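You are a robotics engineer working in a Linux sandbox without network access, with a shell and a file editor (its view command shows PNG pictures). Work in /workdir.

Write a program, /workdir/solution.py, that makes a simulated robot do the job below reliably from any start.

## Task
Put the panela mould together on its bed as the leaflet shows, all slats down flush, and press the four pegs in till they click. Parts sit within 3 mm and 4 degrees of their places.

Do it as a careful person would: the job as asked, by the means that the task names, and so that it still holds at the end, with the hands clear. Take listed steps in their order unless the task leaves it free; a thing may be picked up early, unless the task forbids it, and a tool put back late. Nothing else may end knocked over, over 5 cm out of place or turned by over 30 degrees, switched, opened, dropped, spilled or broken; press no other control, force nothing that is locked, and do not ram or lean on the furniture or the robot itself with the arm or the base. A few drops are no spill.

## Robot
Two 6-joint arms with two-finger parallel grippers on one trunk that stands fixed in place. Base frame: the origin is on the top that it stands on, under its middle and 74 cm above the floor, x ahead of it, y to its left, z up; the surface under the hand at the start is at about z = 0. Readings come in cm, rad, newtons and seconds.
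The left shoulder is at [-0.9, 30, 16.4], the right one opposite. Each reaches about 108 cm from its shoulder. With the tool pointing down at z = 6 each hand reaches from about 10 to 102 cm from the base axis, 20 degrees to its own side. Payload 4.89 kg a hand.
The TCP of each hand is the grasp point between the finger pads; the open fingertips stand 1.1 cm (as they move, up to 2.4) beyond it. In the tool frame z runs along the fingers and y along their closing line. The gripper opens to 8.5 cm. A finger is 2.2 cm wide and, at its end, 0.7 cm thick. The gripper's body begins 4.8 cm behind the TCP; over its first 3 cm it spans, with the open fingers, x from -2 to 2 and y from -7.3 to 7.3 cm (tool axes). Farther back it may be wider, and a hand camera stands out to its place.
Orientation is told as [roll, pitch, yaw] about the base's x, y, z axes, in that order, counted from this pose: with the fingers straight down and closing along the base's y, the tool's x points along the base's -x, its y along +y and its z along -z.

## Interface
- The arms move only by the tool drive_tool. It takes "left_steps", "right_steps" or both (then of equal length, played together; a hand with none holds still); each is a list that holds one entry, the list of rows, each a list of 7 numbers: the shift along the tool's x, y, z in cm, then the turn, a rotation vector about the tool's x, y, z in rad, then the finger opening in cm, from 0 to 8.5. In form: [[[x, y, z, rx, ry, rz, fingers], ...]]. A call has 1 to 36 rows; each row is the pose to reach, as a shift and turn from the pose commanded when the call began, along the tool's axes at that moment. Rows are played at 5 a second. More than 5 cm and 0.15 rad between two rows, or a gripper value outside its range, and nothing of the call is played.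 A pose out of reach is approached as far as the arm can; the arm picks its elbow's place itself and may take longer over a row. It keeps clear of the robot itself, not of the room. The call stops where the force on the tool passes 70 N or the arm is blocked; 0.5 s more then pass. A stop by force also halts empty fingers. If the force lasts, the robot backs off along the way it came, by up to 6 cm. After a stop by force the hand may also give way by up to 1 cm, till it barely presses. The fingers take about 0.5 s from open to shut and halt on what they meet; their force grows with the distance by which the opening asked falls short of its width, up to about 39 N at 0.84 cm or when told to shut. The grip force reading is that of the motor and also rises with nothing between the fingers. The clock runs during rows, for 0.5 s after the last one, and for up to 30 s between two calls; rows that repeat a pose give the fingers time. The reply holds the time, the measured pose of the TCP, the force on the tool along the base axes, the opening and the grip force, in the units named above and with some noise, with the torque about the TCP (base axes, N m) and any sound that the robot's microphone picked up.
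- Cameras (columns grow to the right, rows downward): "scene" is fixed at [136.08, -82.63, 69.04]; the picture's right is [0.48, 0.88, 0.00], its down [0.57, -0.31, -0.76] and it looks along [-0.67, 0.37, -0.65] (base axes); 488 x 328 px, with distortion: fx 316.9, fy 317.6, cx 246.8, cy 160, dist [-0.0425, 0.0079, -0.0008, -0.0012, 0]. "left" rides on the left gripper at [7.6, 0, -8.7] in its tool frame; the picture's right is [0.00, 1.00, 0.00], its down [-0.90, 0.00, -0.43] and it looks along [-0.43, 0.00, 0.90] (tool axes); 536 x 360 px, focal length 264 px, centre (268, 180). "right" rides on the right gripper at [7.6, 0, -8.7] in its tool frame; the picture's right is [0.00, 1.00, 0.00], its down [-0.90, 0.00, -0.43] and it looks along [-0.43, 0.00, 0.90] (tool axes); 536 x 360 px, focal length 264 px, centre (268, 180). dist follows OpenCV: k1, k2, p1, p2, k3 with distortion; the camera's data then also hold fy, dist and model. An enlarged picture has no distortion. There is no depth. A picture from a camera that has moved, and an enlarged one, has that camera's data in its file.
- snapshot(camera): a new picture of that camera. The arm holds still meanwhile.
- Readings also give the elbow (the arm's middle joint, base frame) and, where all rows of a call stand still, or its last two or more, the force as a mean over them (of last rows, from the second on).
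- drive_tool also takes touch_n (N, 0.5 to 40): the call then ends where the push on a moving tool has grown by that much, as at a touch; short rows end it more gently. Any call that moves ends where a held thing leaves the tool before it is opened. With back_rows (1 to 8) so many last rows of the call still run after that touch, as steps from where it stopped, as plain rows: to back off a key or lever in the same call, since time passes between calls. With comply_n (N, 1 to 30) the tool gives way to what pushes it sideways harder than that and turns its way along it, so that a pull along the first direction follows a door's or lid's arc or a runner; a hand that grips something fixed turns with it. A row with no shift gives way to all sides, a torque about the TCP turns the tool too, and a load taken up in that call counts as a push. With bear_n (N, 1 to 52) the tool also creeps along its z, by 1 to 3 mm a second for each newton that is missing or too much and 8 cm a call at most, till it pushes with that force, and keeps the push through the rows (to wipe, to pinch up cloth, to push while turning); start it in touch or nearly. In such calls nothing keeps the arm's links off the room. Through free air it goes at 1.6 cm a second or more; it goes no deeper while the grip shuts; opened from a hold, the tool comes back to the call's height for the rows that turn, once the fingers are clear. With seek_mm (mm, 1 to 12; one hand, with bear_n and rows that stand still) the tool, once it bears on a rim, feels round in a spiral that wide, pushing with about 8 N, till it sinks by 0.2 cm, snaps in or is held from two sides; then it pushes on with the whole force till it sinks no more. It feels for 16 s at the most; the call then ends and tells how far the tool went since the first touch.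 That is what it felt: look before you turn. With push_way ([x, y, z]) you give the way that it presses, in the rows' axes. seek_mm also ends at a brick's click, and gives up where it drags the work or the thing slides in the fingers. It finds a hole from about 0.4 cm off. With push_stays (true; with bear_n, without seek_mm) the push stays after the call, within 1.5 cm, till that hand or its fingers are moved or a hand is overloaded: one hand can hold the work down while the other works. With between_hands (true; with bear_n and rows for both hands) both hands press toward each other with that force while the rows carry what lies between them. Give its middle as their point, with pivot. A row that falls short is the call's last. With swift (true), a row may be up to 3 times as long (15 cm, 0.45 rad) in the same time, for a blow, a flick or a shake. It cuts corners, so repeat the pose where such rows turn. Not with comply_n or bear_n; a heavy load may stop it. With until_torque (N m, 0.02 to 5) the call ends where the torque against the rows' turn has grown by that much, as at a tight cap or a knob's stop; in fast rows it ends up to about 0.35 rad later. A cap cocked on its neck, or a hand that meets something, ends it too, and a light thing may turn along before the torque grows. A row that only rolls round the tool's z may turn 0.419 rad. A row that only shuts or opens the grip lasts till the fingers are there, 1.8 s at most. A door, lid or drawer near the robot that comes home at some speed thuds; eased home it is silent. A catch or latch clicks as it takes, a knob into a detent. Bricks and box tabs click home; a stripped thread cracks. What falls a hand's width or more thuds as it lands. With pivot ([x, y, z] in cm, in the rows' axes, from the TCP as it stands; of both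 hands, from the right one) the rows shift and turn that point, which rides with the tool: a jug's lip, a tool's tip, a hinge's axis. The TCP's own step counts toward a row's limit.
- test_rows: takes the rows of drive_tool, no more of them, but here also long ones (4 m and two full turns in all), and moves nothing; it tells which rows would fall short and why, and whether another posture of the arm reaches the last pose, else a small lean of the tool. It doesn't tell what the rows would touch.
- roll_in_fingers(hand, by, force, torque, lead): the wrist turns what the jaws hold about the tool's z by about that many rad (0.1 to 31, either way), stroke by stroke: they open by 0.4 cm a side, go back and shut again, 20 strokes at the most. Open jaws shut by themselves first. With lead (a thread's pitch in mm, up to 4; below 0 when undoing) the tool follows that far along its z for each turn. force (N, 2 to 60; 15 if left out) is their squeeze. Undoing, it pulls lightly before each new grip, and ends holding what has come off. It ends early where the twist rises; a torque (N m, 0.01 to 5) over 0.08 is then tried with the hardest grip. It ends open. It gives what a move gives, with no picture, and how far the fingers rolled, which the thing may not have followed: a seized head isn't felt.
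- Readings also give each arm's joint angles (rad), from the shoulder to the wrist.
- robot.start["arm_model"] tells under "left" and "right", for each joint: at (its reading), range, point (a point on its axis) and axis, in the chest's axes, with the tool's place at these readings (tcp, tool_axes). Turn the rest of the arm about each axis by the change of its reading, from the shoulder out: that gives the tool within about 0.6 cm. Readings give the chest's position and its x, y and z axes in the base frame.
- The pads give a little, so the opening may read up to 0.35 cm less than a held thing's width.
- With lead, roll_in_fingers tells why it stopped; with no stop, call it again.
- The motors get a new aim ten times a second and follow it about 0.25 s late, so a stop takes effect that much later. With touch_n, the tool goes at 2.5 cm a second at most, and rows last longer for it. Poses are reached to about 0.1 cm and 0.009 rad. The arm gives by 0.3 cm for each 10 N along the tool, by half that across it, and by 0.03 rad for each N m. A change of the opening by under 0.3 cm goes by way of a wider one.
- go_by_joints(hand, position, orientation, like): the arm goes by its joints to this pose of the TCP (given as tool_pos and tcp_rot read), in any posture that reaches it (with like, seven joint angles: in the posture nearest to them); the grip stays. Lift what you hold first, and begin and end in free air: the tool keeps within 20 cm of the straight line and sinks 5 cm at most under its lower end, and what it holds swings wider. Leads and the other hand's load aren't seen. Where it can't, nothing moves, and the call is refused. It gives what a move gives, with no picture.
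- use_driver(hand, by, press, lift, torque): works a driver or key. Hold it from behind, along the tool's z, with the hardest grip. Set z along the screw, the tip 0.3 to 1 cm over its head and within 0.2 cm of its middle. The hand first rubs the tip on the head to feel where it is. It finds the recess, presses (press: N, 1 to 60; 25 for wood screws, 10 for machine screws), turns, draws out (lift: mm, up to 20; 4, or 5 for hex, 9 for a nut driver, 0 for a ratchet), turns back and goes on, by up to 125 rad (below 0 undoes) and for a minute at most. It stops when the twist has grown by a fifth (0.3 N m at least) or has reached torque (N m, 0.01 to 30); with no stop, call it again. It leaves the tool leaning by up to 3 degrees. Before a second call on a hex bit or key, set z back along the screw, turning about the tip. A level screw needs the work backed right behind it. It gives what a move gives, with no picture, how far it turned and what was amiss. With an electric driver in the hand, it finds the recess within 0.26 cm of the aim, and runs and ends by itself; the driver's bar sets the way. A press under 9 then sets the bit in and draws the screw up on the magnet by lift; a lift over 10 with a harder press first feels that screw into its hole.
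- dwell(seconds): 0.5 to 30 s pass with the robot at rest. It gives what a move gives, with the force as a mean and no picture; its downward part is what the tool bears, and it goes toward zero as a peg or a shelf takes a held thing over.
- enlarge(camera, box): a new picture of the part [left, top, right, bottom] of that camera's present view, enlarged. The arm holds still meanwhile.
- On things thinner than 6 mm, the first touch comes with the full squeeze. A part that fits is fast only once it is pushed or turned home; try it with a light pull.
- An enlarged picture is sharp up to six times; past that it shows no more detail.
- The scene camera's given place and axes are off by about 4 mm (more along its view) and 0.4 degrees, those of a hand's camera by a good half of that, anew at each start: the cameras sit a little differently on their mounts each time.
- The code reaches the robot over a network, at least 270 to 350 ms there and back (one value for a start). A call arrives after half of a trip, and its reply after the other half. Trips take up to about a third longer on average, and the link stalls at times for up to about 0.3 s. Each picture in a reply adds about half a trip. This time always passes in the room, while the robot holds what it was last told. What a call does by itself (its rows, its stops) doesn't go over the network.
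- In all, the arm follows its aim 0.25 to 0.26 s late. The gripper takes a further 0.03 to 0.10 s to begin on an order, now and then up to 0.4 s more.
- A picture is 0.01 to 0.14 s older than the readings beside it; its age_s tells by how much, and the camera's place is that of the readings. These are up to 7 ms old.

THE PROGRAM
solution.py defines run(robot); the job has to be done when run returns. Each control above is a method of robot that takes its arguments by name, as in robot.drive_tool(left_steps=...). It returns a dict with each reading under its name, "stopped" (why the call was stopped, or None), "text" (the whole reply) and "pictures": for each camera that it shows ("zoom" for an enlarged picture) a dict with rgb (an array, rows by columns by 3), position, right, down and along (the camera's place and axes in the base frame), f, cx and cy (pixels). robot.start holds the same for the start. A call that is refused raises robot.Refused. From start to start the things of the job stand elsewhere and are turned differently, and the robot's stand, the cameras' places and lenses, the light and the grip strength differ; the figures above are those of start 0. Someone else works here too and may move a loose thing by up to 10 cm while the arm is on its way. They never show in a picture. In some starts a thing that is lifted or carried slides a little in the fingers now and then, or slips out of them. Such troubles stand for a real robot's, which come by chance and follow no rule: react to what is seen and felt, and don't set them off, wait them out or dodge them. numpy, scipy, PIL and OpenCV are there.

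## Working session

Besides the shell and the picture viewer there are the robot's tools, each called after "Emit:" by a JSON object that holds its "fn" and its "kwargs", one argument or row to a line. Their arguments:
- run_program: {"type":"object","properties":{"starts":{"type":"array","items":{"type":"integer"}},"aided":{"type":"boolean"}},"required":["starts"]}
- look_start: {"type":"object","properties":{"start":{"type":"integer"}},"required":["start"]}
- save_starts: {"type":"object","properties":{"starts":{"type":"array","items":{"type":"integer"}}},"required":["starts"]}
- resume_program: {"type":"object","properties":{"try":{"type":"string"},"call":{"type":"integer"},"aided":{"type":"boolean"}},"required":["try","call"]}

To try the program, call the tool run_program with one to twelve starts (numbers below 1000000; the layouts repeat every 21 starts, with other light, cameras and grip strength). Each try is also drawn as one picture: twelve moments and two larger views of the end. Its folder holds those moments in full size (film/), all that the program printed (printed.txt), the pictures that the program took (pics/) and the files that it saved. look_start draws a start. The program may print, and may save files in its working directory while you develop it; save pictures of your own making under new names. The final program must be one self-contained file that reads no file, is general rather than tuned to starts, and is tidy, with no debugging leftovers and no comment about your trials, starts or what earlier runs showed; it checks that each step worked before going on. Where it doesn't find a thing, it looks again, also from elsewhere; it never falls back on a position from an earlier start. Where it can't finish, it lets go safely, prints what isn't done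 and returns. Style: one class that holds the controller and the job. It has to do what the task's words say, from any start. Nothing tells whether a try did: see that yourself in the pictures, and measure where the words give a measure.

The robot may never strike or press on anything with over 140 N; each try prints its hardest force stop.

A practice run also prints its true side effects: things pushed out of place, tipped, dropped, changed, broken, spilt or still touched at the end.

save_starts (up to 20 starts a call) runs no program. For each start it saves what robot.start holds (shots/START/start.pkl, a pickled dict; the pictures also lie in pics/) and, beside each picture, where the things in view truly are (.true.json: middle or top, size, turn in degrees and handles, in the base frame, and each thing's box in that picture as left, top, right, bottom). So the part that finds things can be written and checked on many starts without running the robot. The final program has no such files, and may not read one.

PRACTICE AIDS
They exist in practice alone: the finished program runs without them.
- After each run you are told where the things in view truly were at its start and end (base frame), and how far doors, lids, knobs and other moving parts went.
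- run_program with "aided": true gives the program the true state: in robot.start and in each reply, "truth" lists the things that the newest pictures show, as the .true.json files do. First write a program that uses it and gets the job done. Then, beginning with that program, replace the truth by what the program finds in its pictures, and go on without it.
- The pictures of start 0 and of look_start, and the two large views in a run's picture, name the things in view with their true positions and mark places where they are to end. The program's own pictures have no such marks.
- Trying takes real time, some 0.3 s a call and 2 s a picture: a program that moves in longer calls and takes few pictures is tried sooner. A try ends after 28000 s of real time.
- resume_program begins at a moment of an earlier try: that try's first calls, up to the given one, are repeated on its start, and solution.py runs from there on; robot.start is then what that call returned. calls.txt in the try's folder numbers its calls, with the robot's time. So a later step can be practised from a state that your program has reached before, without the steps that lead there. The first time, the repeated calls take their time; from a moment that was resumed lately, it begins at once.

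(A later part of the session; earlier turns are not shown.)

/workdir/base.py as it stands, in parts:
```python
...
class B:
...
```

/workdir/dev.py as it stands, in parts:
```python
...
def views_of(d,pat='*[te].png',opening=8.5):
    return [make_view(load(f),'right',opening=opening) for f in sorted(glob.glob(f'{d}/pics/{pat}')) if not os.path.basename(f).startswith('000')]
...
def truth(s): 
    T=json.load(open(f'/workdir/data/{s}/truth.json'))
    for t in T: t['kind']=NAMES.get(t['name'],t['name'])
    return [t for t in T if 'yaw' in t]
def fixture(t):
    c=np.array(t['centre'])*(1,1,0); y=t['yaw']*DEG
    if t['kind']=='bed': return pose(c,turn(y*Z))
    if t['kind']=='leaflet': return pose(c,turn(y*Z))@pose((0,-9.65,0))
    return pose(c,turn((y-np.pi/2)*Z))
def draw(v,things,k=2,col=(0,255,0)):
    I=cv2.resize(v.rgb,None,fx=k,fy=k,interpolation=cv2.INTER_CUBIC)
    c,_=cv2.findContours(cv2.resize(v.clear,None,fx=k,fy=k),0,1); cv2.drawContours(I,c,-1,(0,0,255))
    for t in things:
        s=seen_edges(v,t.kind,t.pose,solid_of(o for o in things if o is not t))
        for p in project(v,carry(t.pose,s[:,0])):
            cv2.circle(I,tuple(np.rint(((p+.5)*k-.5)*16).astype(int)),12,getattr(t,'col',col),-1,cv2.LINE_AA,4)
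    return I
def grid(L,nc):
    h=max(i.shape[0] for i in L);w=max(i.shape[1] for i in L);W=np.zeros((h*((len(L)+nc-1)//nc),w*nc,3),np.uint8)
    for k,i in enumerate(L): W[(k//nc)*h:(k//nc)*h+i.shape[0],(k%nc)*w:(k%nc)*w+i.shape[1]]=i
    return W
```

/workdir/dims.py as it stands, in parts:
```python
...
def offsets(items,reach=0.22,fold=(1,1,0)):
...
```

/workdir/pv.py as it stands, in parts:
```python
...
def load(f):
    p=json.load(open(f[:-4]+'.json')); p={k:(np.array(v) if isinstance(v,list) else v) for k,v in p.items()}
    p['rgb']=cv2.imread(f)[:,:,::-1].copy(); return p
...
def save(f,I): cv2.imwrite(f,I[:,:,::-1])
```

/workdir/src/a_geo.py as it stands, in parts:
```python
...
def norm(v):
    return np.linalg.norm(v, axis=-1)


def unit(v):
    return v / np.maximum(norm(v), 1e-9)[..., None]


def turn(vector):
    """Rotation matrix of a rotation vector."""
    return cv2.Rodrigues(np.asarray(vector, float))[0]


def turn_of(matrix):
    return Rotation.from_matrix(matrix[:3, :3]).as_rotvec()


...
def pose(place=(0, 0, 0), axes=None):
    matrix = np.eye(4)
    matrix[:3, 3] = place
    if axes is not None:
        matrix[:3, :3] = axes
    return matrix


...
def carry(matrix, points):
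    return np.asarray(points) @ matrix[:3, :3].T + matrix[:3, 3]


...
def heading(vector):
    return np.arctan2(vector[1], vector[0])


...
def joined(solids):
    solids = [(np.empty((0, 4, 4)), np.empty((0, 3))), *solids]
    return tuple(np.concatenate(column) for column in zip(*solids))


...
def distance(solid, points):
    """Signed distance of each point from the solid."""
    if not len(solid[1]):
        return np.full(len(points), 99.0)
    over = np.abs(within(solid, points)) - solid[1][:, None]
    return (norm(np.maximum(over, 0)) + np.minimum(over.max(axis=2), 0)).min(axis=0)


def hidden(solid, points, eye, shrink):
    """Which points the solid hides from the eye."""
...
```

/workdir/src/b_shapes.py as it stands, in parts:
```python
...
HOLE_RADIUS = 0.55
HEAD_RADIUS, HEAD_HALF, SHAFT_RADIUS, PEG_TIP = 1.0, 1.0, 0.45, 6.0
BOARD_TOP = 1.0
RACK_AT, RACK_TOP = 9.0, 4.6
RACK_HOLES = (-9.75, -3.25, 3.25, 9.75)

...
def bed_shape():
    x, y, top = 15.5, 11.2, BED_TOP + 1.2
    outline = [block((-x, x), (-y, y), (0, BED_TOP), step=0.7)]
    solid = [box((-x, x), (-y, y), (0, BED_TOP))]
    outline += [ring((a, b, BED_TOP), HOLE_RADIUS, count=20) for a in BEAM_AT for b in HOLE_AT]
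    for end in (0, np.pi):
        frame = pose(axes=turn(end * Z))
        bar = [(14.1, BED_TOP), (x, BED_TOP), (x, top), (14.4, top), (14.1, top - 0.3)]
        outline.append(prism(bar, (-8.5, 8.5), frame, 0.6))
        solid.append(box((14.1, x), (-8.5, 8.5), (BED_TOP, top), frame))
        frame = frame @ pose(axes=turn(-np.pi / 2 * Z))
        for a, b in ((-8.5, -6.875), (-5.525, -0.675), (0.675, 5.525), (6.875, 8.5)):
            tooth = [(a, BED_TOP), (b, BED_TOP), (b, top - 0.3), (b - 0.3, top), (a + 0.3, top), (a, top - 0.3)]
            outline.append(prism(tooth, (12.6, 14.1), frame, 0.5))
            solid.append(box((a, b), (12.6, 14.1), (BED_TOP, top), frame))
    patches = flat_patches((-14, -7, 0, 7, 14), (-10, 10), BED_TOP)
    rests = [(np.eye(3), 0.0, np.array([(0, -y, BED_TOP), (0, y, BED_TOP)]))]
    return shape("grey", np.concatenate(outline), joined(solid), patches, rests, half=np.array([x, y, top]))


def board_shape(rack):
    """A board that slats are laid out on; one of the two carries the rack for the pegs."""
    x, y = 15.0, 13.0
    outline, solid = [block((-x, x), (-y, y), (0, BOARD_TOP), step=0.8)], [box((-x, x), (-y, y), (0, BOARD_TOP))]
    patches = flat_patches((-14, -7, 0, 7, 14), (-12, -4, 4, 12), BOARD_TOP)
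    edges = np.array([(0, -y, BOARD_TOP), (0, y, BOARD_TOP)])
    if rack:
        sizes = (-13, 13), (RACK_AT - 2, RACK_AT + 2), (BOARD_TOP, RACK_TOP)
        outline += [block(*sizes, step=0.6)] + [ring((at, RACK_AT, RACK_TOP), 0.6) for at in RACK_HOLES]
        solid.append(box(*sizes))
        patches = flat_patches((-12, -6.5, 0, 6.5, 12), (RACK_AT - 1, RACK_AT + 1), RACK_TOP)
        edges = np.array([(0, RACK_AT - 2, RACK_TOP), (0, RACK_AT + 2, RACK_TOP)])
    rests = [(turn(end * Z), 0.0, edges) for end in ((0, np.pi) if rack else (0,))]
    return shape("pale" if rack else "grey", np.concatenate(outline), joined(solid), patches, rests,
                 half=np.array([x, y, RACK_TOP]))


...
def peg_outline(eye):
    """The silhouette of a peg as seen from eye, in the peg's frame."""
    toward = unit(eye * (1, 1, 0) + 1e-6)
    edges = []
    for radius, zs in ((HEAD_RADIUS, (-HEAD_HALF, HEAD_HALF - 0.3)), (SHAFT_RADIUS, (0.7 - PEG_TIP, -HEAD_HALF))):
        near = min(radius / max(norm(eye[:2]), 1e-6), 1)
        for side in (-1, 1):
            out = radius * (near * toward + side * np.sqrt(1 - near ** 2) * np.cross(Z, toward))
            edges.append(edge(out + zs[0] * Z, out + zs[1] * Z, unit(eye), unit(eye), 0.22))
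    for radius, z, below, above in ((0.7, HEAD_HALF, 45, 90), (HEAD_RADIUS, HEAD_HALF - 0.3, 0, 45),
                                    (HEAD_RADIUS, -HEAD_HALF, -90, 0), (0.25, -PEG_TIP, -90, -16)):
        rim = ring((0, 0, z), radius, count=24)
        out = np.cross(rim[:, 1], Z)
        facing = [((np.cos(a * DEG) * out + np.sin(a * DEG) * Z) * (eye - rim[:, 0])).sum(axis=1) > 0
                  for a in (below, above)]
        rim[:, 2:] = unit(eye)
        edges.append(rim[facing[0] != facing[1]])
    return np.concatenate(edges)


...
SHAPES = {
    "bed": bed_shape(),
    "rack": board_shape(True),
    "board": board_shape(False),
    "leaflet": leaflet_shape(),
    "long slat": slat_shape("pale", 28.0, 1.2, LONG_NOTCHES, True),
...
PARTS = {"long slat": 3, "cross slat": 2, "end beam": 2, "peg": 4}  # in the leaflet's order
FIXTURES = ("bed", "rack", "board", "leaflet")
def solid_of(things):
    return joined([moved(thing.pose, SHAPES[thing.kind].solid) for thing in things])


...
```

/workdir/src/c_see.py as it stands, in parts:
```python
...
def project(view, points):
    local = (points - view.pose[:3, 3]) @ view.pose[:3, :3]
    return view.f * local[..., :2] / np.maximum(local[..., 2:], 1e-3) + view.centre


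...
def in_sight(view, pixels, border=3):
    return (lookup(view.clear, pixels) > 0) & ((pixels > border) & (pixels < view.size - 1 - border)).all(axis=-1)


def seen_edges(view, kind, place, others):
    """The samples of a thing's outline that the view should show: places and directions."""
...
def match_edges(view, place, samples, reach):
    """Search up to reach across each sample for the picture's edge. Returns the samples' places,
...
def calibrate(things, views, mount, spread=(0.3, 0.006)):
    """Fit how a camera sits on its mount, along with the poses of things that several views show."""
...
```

```bash
cd /workdir; sed -i 's/x, y, top = 15.5, 11.2/x, y, top = 15.48, 11.2/; s/(12.6, 14.1)/(12.47, 14.08)/g; s/(14.1, /(14.08, /g' src/b_shapes.py; python3 - <<'E'
from dims import *
d='runs/005_start4'
V=views_of(d,'*zoom.png'); W=views_of(d,'*right.png')
bed=Record(kind='bed',pose=pose((60.7,-39.5,0),turn(136*DEG*Z)))
m=calibrate([bed],V[:9]+W[:7],np.eye(4))
S=views_of('data/4','*right.png')
for v in V+W+S: v.pose=v.given@m
T={t['kind']:t for t in truth(4)}
th=[Record(kind=k,pose=fixture(T[k])) for k in('rack','board','leaflet')]
th+=[Record(kind='long slat',pose=pose((84.9,-56.9,2.8),turn(-136*DEG*Z))),Record(kind='end beam',pose=pose((42.9,-20.4,2.8),turn(49*DEG*Z))),Record(kind='cross slat',pose=pose((28.5,-5.5,.6),turn(46*DEG*Z)@turn(-90*DEG*X))),Record(kind='peg',pose=pose((65.8,-19.4,6)))]
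for t in th[3:]:
    t.pose=fit(t.kind,t.pose,V+W+S); print(t.kind,t.pose[:3,3],t.pose[:3,2],heading(t.pose[:,0])/DEG)
for t in th[3:6]: print(t.kind); offsets([(t,V[9:],joined([]))],.15)
save('v/a.png',grid([draw(v,th,1.5) for v in (S[1],S[3],S[5],V[14],V[16],V[13])],2))
E
```

```text
long slat [ 84.902 -56.892   2.86 ] [-0.009  0.008  1.   ] -136.3333321744947
end beam [ 42.906 -20.329   2.958] [-0.008  0.006  1.   ] 48.599498578952705
cross slat [28.518 -5.419  0.721] [-0.72   0.692  0.055] 46.118514005729644
peg [ 65.812 -19.361   6.127] [-0.02  -0.007  1.   ] 0.12237003133699549
long slat
x    -    0.60+0.01(1) -1.80+0.03(2) n99
x    -    0.60-0.00(1) 0.00-0.07(1) n49
x    -    0.60-0.00(0) 1.80-0.01(0) n230
y 4.18-0.04(4)    -    0.00-0.01(21) n7
y 4.18-0.03(3)    -    1.60-0.02(19) n11
y 4.38-0.02(4)    -    1.80+0.00(19) n10
y 12.18+0.01(6)    -    0.00-0.03(12) n16
y 12.18+0.01(5)    -    1.60-0.03(10) n16
y 12.38+0.01(7)    -    1.80-0.01(13) n8
y 14.00+0.01(6)    -    1.80-0.00(10) n11
z 2.82+0.02(4) 0.60-0.03(14)    -    n11
z 4.18+0.00(1) 0.60+0.02(2)    -    n22
z 9.82+0.01(2) 0.60-0.02(3)    -    n19
z 12.18+0.01(1) 0.60-0.00(1)    -    n20
z 14.00-0.00(2) 0.60+0.00(2)    -    n26
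end beam
x    -    1.10-0.01(3) -1.80+0.00(22) n47
x    -    1.10-0.03(0) 1.80+0.07(2) n106
y 10.50-0.02(8)    -    1.80+0.02(21) n10
z 10.50-0.04(21) 1.10-0.01(7)    -    n15
cross slat
x    -    0.60-0.00(22) -1.80+0.00(3) n52
x    -    0.60-0.00(22) 0.00+0.03(2) n12
x    -    0.60+0.00(22) 1.80-0.05(1) n28
z 0.68+0.01(1) 0.60-0.01(21)    -    n18
z 5.52-0.01(4) 0.60-0.02(21)    -    n12
z 6.88+0.00(1) 0.60+0.00(2)    -    n27
z 8.50+0.01(6) 0.60-0.08(20)    -    n27
```

View /workdir/v/a.png

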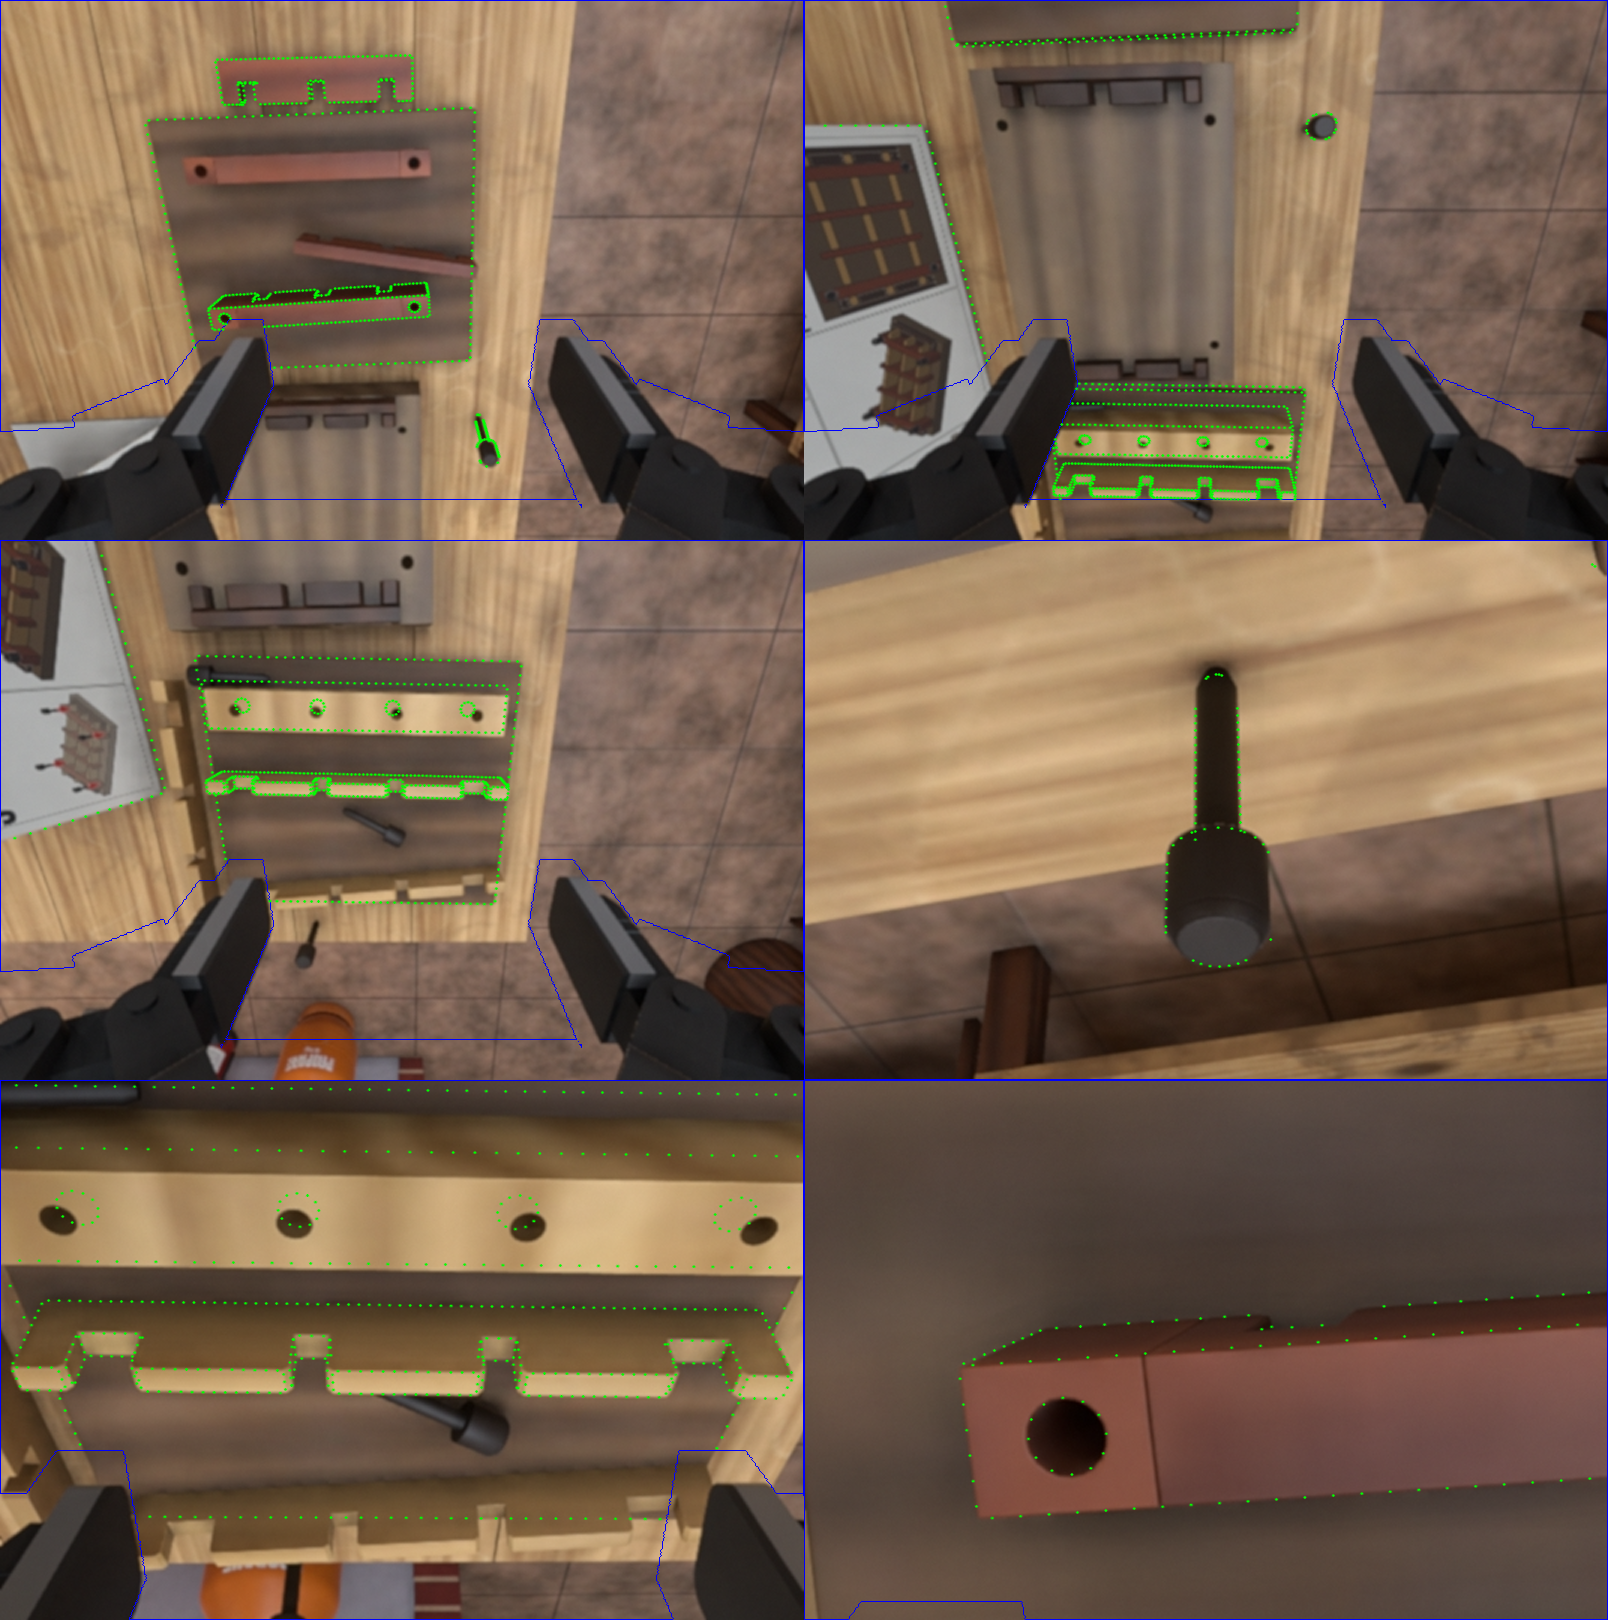

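```bash
cd /workdir; python3 - <<'E'
s=open('src/b_shapes.py').read()
s=s.replace('RACK_AT, RACK_TOP = 9.0, 4.6','RACK_AT, RACK_HALF, RACK_TOP = 8.6, 1.8, 4.6').replace('(-9.75, -3.25, 3.25, 9.75)','(-10.5, -3.5, 3.5, 10.5)').replace('RACK_AT - 2','RACK_AT - RACK_HALF').replace('RACK_AT + 2','RACK_AT + RACK_HALF').replace('RACK_TOP), 0.6)','RACK_TOP), HOLE_RADIUS)').replace('(-12, -6.5, 0, 6.5, 12)','(-12, -7, 0, 7, 12)')
s=s.replace('1.0, 1.0, 0.45, 6.0','1.0, 1.0, 0.48, 6.0').replace('HEAD_HALF - 0.3','HEAD_HALF - 0.2').replace('((0.7, HEAD_HALF','((0.8, HEAD_HALF')
open('src/b_shapes.py','w').write(s)
E
cat > gt.py <<'E'
from dims import *
import pickle
def rough(t,V):
    k=t['kind'];c=np.array(t['centre']);y=t['yaw']*DEG;ti=t['tilt']*DEG
    if k in FIXTURES: return fixture(t)
    C=[]
    for az in np.arange(0,360,10 if k=='peg' else 90)*DEG if ti>0 else [0]:
        R=turn(y*Z)@turn(ti*np.array([np.cos(az),np.sin(az),0])) if k!='peg' else turn(ti*np.array([np.cos(az),np.sin(az),0]))
        P=pose(c,R)@pose((0,0,2.5 if k=='peg' else 0)); sc=0;n=1
        for v in V:
            s=seen_edges(v,k,P,joined([]))
            if len(s)>3: w=match_edges(v,P,s,.3)[3]; sc+=w.sum(); n+=len(w)
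        C.append((sc/n,P))
    return max(C,key=lambda c:c[0])[1]
def setup(s):
    S=views_of(f'data/{s}','*right.png');Zs=views_of(f'data/{s}','*zoom.png');T=truth(s)
    th=[Record(kind=t['kind'],pose=rough(t,S),t=t) for t in T]
    return S,Zs,th
if __name__=='__main__':
    G={};it=[];E=[]
    for s in range(21):
        S,Zs,th=setup(s)
        for t in th: t.true=t.pose.copy()
        bed=[t for t in th if t.kind=='bed']
        m=calibrate(bed,Zs+S,np.eye(4))
        for t in th:
            if t.kind!='bed': t.pose=fit(t.kind,t.pose,S,solid_of(o for o in th if o is not t),(.5,.3,.1))
        e=np.array([t.pose[:3,3]-t.true[:3,3] for t in th if t.kind in PARTS and t.t['tilt']==0])
        print(s,m[:3,3],turn_of(m)/DEG,'bed',bed[0].pose[:2,3]-bed[0].true[:2,3],'parts',np.median(e,0),np.abs(e).max(0))
        G[s]=(m,[(t.kind,t.pose,t.true) for t in th])
        if s<6: it+=[(t,S,solid_of(o for o in th if o is not t)) for t in th if t.kind=='rack']
    offsets(it,.4,(1,0,0))
    pickle.dump(G,open('gt.pkl','wb'))
E
time python3 gt.py
```

```text
0 [-0.251  0.001 -0.179] [ 0.081 -0.099  0.161] bed [0.069 0.035] parts [-0.003  0.05   0.06 ] [0.037 0.124 0.088]
1 [ 0.202  0.18  -0.301] [ 0.118  0.026 -0.14 ] bed [0.001 0.014] parts [0.047 0.062 0.07 ] [0.103 0.098 0.146]
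2 [-0.162  0.199 -0.054] [ 0.152 -0.015  0.133] bed [-0.067  0.066] parts [-0.137  0.036  0.095] [0.227 0.104 0.227]
3 [0.041 0.164 0.451] [ 0.178 -0.13  -0.055] bed [-0.017  0.003] parts [-0.03   0.011  0.126] [0.162 0.078 0.273]
4 [-0.274 -0.08   0.045] [0.053 0.041 0.193] bed [-0.04   0.016] parts [-0.023  0.004  0.067] [0.091 0.197 0.271]
5 [-0.022  0.242 -0.365] [ 0.058  0.276 -0.023] bed [0.01 0.1 ] parts [0.012 0.051 0.08 ] [0.132 0.171 0.296]
6 [ 0.02  -0.256  0.055] [-0.065  0.233  0.085] bed [ 0.079 -0.012] parts [-0.021 -0.009  0.09 ] [0.139 0.061 0.29 ]
7 [-0.022 -0.022  0.05 ] [ 0.083  0.194 -0.222] bed [-0.034 -0.053] parts [-0.035  0.039  0.125] [0.116 0.101 0.297]
8 [ 0.1    0.1   -0.351] [ 0.134 -0.002 -0.137] bed [-0.015  0.03 ] parts [-0.022  0.011  0.096] [0.069 0.046 0.169]
9 [-0.063  0.186 -0.573] [0.087 0.06  0.118] bed [0.032 0.114] parts [0.004 0.093 0.076] [0.048 0.163 0.303]
10 [-0.064  0.123 -0.165] [-0.036  0.177 -0.068] bed [-0.098  0.03 ] parts [-0.083  0.06   0.096] [0.162 0.096 0.185]
11 [-0.114 -0.091 -0.202] [-0.197  0.218 -0.106] bed [-0.015  0.109] parts [-0.048  0.089  0.1  ] [0.159 0.141 0.165]
12 [-0.17   0.167 -0.144] [-0.123  0.011 -0.216] bed [-0.015  0.017] parts [-0.064 -0.012  0.085] [0.115 0.061 0.1  ]
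13 [-0.29  -0.058  0.07 ] [0.059 0.192 0.228] bed [0.021 0.039] parts [-0.05   0.052  0.066] [0.101 0.087 0.189]
14 [-0.013 -0.072 -0.352] [ 0.06  -0.234  0.055] bed [-0.016 -0.034] parts [-0.021 -0.052  0.047] [0.105 0.098 0.156]
15 [ 0.009  0.184 -0.046] [ 0.091  0.066 -0.204] bed [ 0.029 -0.103] parts [-0.005 -0.065  0.064] [0.107 0.088 0.139]
16 [0.179 0.094 0.413] [ 0.091  0.109 -0.162] bed [0.087 0.011] parts [ 0.043 -0.017  0.078] [0.121 0.096 0.14 ]
17 [-0.066  0.184 -0.242] [-0.147  0.197  0.229] bed [-0.066 -0.013] parts [-0.073  0.008  0.104] [0.117 0.044 0.328]
18 [-0.166  0.025 -0.527] [0.091 0.106 0.213] bed [-0.021  0.062] parts [-0.087  0.023  0.064] [0.144 0.123 0.201]
19 [ 0.088 -0.029  0.221] [-0.155  0.094  0.024] bed [0.011 0.07 ] parts [0.029 0.081 0.09 ] [0.071 0.093 0.123]
20 [ 0.059  0.047 -0.294] [0.015 0.003 0.016] bed [-0.068  0.056] parts [-0.067  0.038  0.057] [0.107 0.092 0.119]
x    -    -13.00+0.08(6) 1.00-0.04(8) n272
x    -    6.80+0.11(1) 4.60+0.16(2) n735
x    -    8.05+0.07(2) 4.60+0.09(5) n74
x    -    9.15-0.01(2) 4.60+0.12(7) n61
x    -    10.40-0.07(1) 1.00-0.01(4) n252
x    -    10.40-0.03(1) 4.60+0.12(2) n670
x    -    13.00+0.10(2) 0.00+0.21(4) n347
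x    -    13.00+0.05(1) 1.00+0.08(3) n425
y 2.95+0.05(2)    -    4.60+0.09(13) n34
y 4.05-0.05(3)    -    4.60+0.11(12) n39
y 9.95+0.05(4)    -    4.60+0.07(14) n27
y 11.05-0.04(4)    -    4.60+0.08(12) n40
y 13.00+0.05(2)    -    4.60-0.00(6) n198
y 15.00+0.01(1)    -    1.00-0.03(3) n903
z 13.00+0.01(4) 10.40-0.07(3)    -    n56
z 15.00-0.04(7) 13.00+0.04(6)    -    n16
real	1m31.108s
user	1m29.417s
sys	0m0.789s
```

```bash
cd /workdir; sed -i 's/8.6, 1.8, 4.6/8.6, 1.75, 4.6/' src/b_shapes.py; cat > t1.py <<'E'
from gt import *
import dev
G=pickle.load(open('gt.pkl','rb'))
for gam in (1,1.5,2.2):
    E=[];B=[]
    for s in range(0,21,3):
        S=views_of(f'data/{s}','*right.png');Zs=views_of(f'data/{s}','*zoom.png')
        for v in S+Zs:
            lin=cv2.GaussianBlur((v.rgb.astype(np.float32)/128)**gam*128,(0,0),.7)
            dx, dy = (cv2.Scharr(lin, cv2.CV_32F, *order) / 32 for order in ((1, 0), (0, 1)))
            lv=cv2.blur(lin.mean(axis=2),(7,7)); lv=(lv+25**gam/128**(gam-1))*gam
            v.slopes=np.dstack([(dx * dx).mean(axis=2), (dx * dy).mean(axis=2), (dy * dy).mean(axis=2), lv]).astype(np.float32)
        th=[Record(kind=k,pose=p,true=t) for k,p,t in G[s][1]]
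        bed=[t for t in th if t.kind=='bed']; m=calibrate(bed,Zs+S,np.eye(4))
        B.append(bed[0].pose[:2,3]-bed[0].true[:2,3])
        for t in th:
            if t.kind in PARTS and abs(t.true[2,2])>.9999:
                p=fit(t.kind,t.pose,S,solid_of(o for o in th if o is not t),(.3,.1,.1)); E.append([list(PARTS).index(t.kind),*(p[:3,3]-t.true[:3,3]),np.arccos(p[2,2])/DEG])
    E=np.array(E);print(gam,np.std(B,0))
    for k in range(4): print('  ',k,E[E[:,0]==k,1:].mean(0),E[E[:,0]==k,1:].std(0))
E
python3 t1.py
cat > t2.py <<'E'
from gt import *
G=pickle.load(open('gt.pkl','rb'))
A={}
for s in range(21):
    S=views_of(f'data/{s}','*right.png'); th=[Record(kind=k,pose=p) for k,p,t in G[s][1]]; sol=solid_of(th)
    C={}
    for v in S:
        v.pose=v.given@G[s][0]; L=np.log(cv2.GaussianBlur(v.rgb.astype(np.float32),(0,0),.8)+4)
        F=np.dstack([L.mean(2),L[...,0]-L[...,1],L[...,1]-L[...,2]])
        def add(k,P,N,o):
            px=project(v,P); ok=in_sight(v,px)&~hidden(o,P+.05*N,v.pose[:3,3],.02)&(((N*unit(v.pose[:3,3]-P)).sum(1)>.3)|(norm(N)==0))
            q=np.rint(px[ok]).astype(int); C.setdefault(k,[]).append(F[q[:,1],q[:,0]])
        for t in th:
            pa=SHAPES[t.kind].patches; P=carry(t.pose,pa[:,0]);N=pa[:,1]@t.pose[:3,:3].T; o=solid_of(x for x in th if x is not t)
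            up=N[:,2]>.7
            if t.kind=='peg': add('peg head',P[:3],N[:3],o); add('peg shaft',P[3:],N[3:],o)
            else:
                add(t.kind+' top',P[up],N[up],o)
                if (~up).any(): add(t.kind+' side',P[~up],N[~up],o)
        g=np.array([[(a+b)/2**.5,(b-a)/2**.5,0] for a in range(15,120,2) for b in range(-10,36,2)]); g=g[distance(sol,g)>1.5]
        add('table',g,g*0+Z,sol)
    ref=np.median(np.concatenate(C['table']),0); print(s,ref,np.median(np.concatenate(C['leaflet top']),0),end='\n' if s%2 else ' ')
    for k in C: A.setdefault(k,[]).append(np.concatenate(C[k])-ref)
print()
for k in sorted(A):
    a=np.concatenate(A[k]); print('%-16s'%k,*[np.round(np.percentile(a[:,i],[2,15,50,85,98]),2) for i in range(3)])
pickle.dump(A,open('col.pkl','wb'))
E
python3 t2.py
```

```text
1 [0.039 0.062]
   0 [-0.046  0.045  0.098  0.783] [0.047 0.054 0.038 0.363]
   1 [-0.02   0.003  0.084  0.67 ] [0.059 0.044 0.022 0.41 ]
   2 [-0.018 -0.002  0.071  1.073] [0.049 0.049 0.031 0.305]
   3 [-0.013  0.01   0.09   1.719] [0.065 0.085 0.126 1.007]
1.5 [0.039 0.062]
   0 [-0.045  0.045  0.1    0.739] [0.048 0.055 0.034 0.357]
   1 [-0.021  0.004  0.085  0.553] [0.055 0.045 0.022 0.332]
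   2 [-0.019  0.004  0.076  0.825] [0.049 0.051 0.028 0.194]
   3 [-0.016  0.015  0.086  1.146] [0.055 0.072 0.098 0.706]
2.2 [0.039 0.063]
   0 [-0.045  0.043  0.099  0.706] [0.051 0.055 0.031 0.407]
   1 [-0.02   0.005  0.082  0.514] [0.052 0.047 0.024 0.237]
   2 [-0.021  0.009  0.079  0.552] [0.05  0.053 0.025 0.224]
   3 [-0.016  0.023  0.088  0.616] [0.05  0.063 0.076 0.419]
0 [4.892 0.215 0.284] [nan nan nan] 1 [4.952 0.155 0.267] [nan nan nan]
2 [4.809 0.244 0.34 ] [nan nan nan] 3 [4.929 0.254 0.328] [nan nan nan]
4 [4.933 0.207 0.307] [nan nan nan] 5 [4.941 0.213 0.343] [nan nan nan]
6 [4.956 0.28  0.343] [nan nan nan] 7 [4.997 0.227 0.318] [nan nan nan]
8 [4.957 0.252 0.293] [nan nan nan] 9 [4.854 0.28  0.335] [nan nan nan]
10 [4.969 0.229 0.359] [nan nan nan] 11 [4.978 0.231 0.305] [nan nan nan]
12 [4.827 0.278 0.348] [nan nan nan] 13 [4.929 0.217 0.338] [nan nan nan]
14 [4.761 0.263 0.342] [nan nan nan] 15 [4.814 0.229 0.323] [nan nan nan]
16 [4.803 0.21  0.283] [nan nan nan] 17 [5.068 0.202 0.267] [nan nan nan]
18 [4.911 0.181 0.275] [nan nan nan] 19 [5.042 0.189 0.302] [nan nan nan]
20 [4.933 0.264 0.34 ] [nan nan nan] 
bed top          [-0.35 -0.22 -0.12 -0.02  0.05] [-0.12 -0.1  -0.08 -0.06 -0.05] [-0.24 -0.21 -0.17 -0.14 -0.12]
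board top        [-0.94 -0.61 -0.39 -0.27 -0.16] [-0.04 -0.02 -0.    0.01  0.09] [-0.22 -0.19 -0.16 -0.13 -0.1 ]
cross slat side  [-1.75 -1.51 -1.34 -1.17 -0.84] [0.31 0.4  0.46 0.5  0.55] [-0.02  0.05  0.1   0.16  0.22]
cross slat top   [-0.6  -0.42 -0.28 -0.17 -0.07] [0.11 0.14 0.19 0.25 0.35] [-0.28 -0.25 -0.21 -0.14 -0.01]
end beam side    [-1.82 -1.53 -1.28 -1.1  -0.91] [0.29 0.39 0.44 0.48 0.53] [-0.04  0.02  0.08  0.14  0.19]
end beam top     [-0.5  -0.37 -0.25 -0.15 -0.08] [0.11 0.14 0.19 0.25 0.29] [-0.26 -0.23 -0.2  -0.15 -0.11]
leaflet side     [-0.27 -0.01  0.11  0.2   0.29] [-0.22 -0.21 -0.2  -0.19 -0.18] [-0.31 -0.3  -0.29 -0.28 -0.27]
numpy/_core/fromnumeric.py:3860: RuntimeWarning: Mean of empty slice.
  return _methods._mean(a, axis=axis, dtype=dtype,
numpy/_core/_methods.py:136: RuntimeWarning: invalid value encountered in divide
  ret = um.true_divide(
Traceback (most recent call last):
  File "/workdir/t2.py", line 26, in <module>
    a=np.concatenate(A[k]); print('%-16s'%k,*[np.round(np.percentile(a[:,i],[2,15,50,85,98]),2) for i in range(3)])
                                                       ~~~~~~~~~~~~~^^^^^^^^^^^^^^^^^^^^^^^^
IndexError: index -1 is out of bounds for axis 0 with size 0
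```

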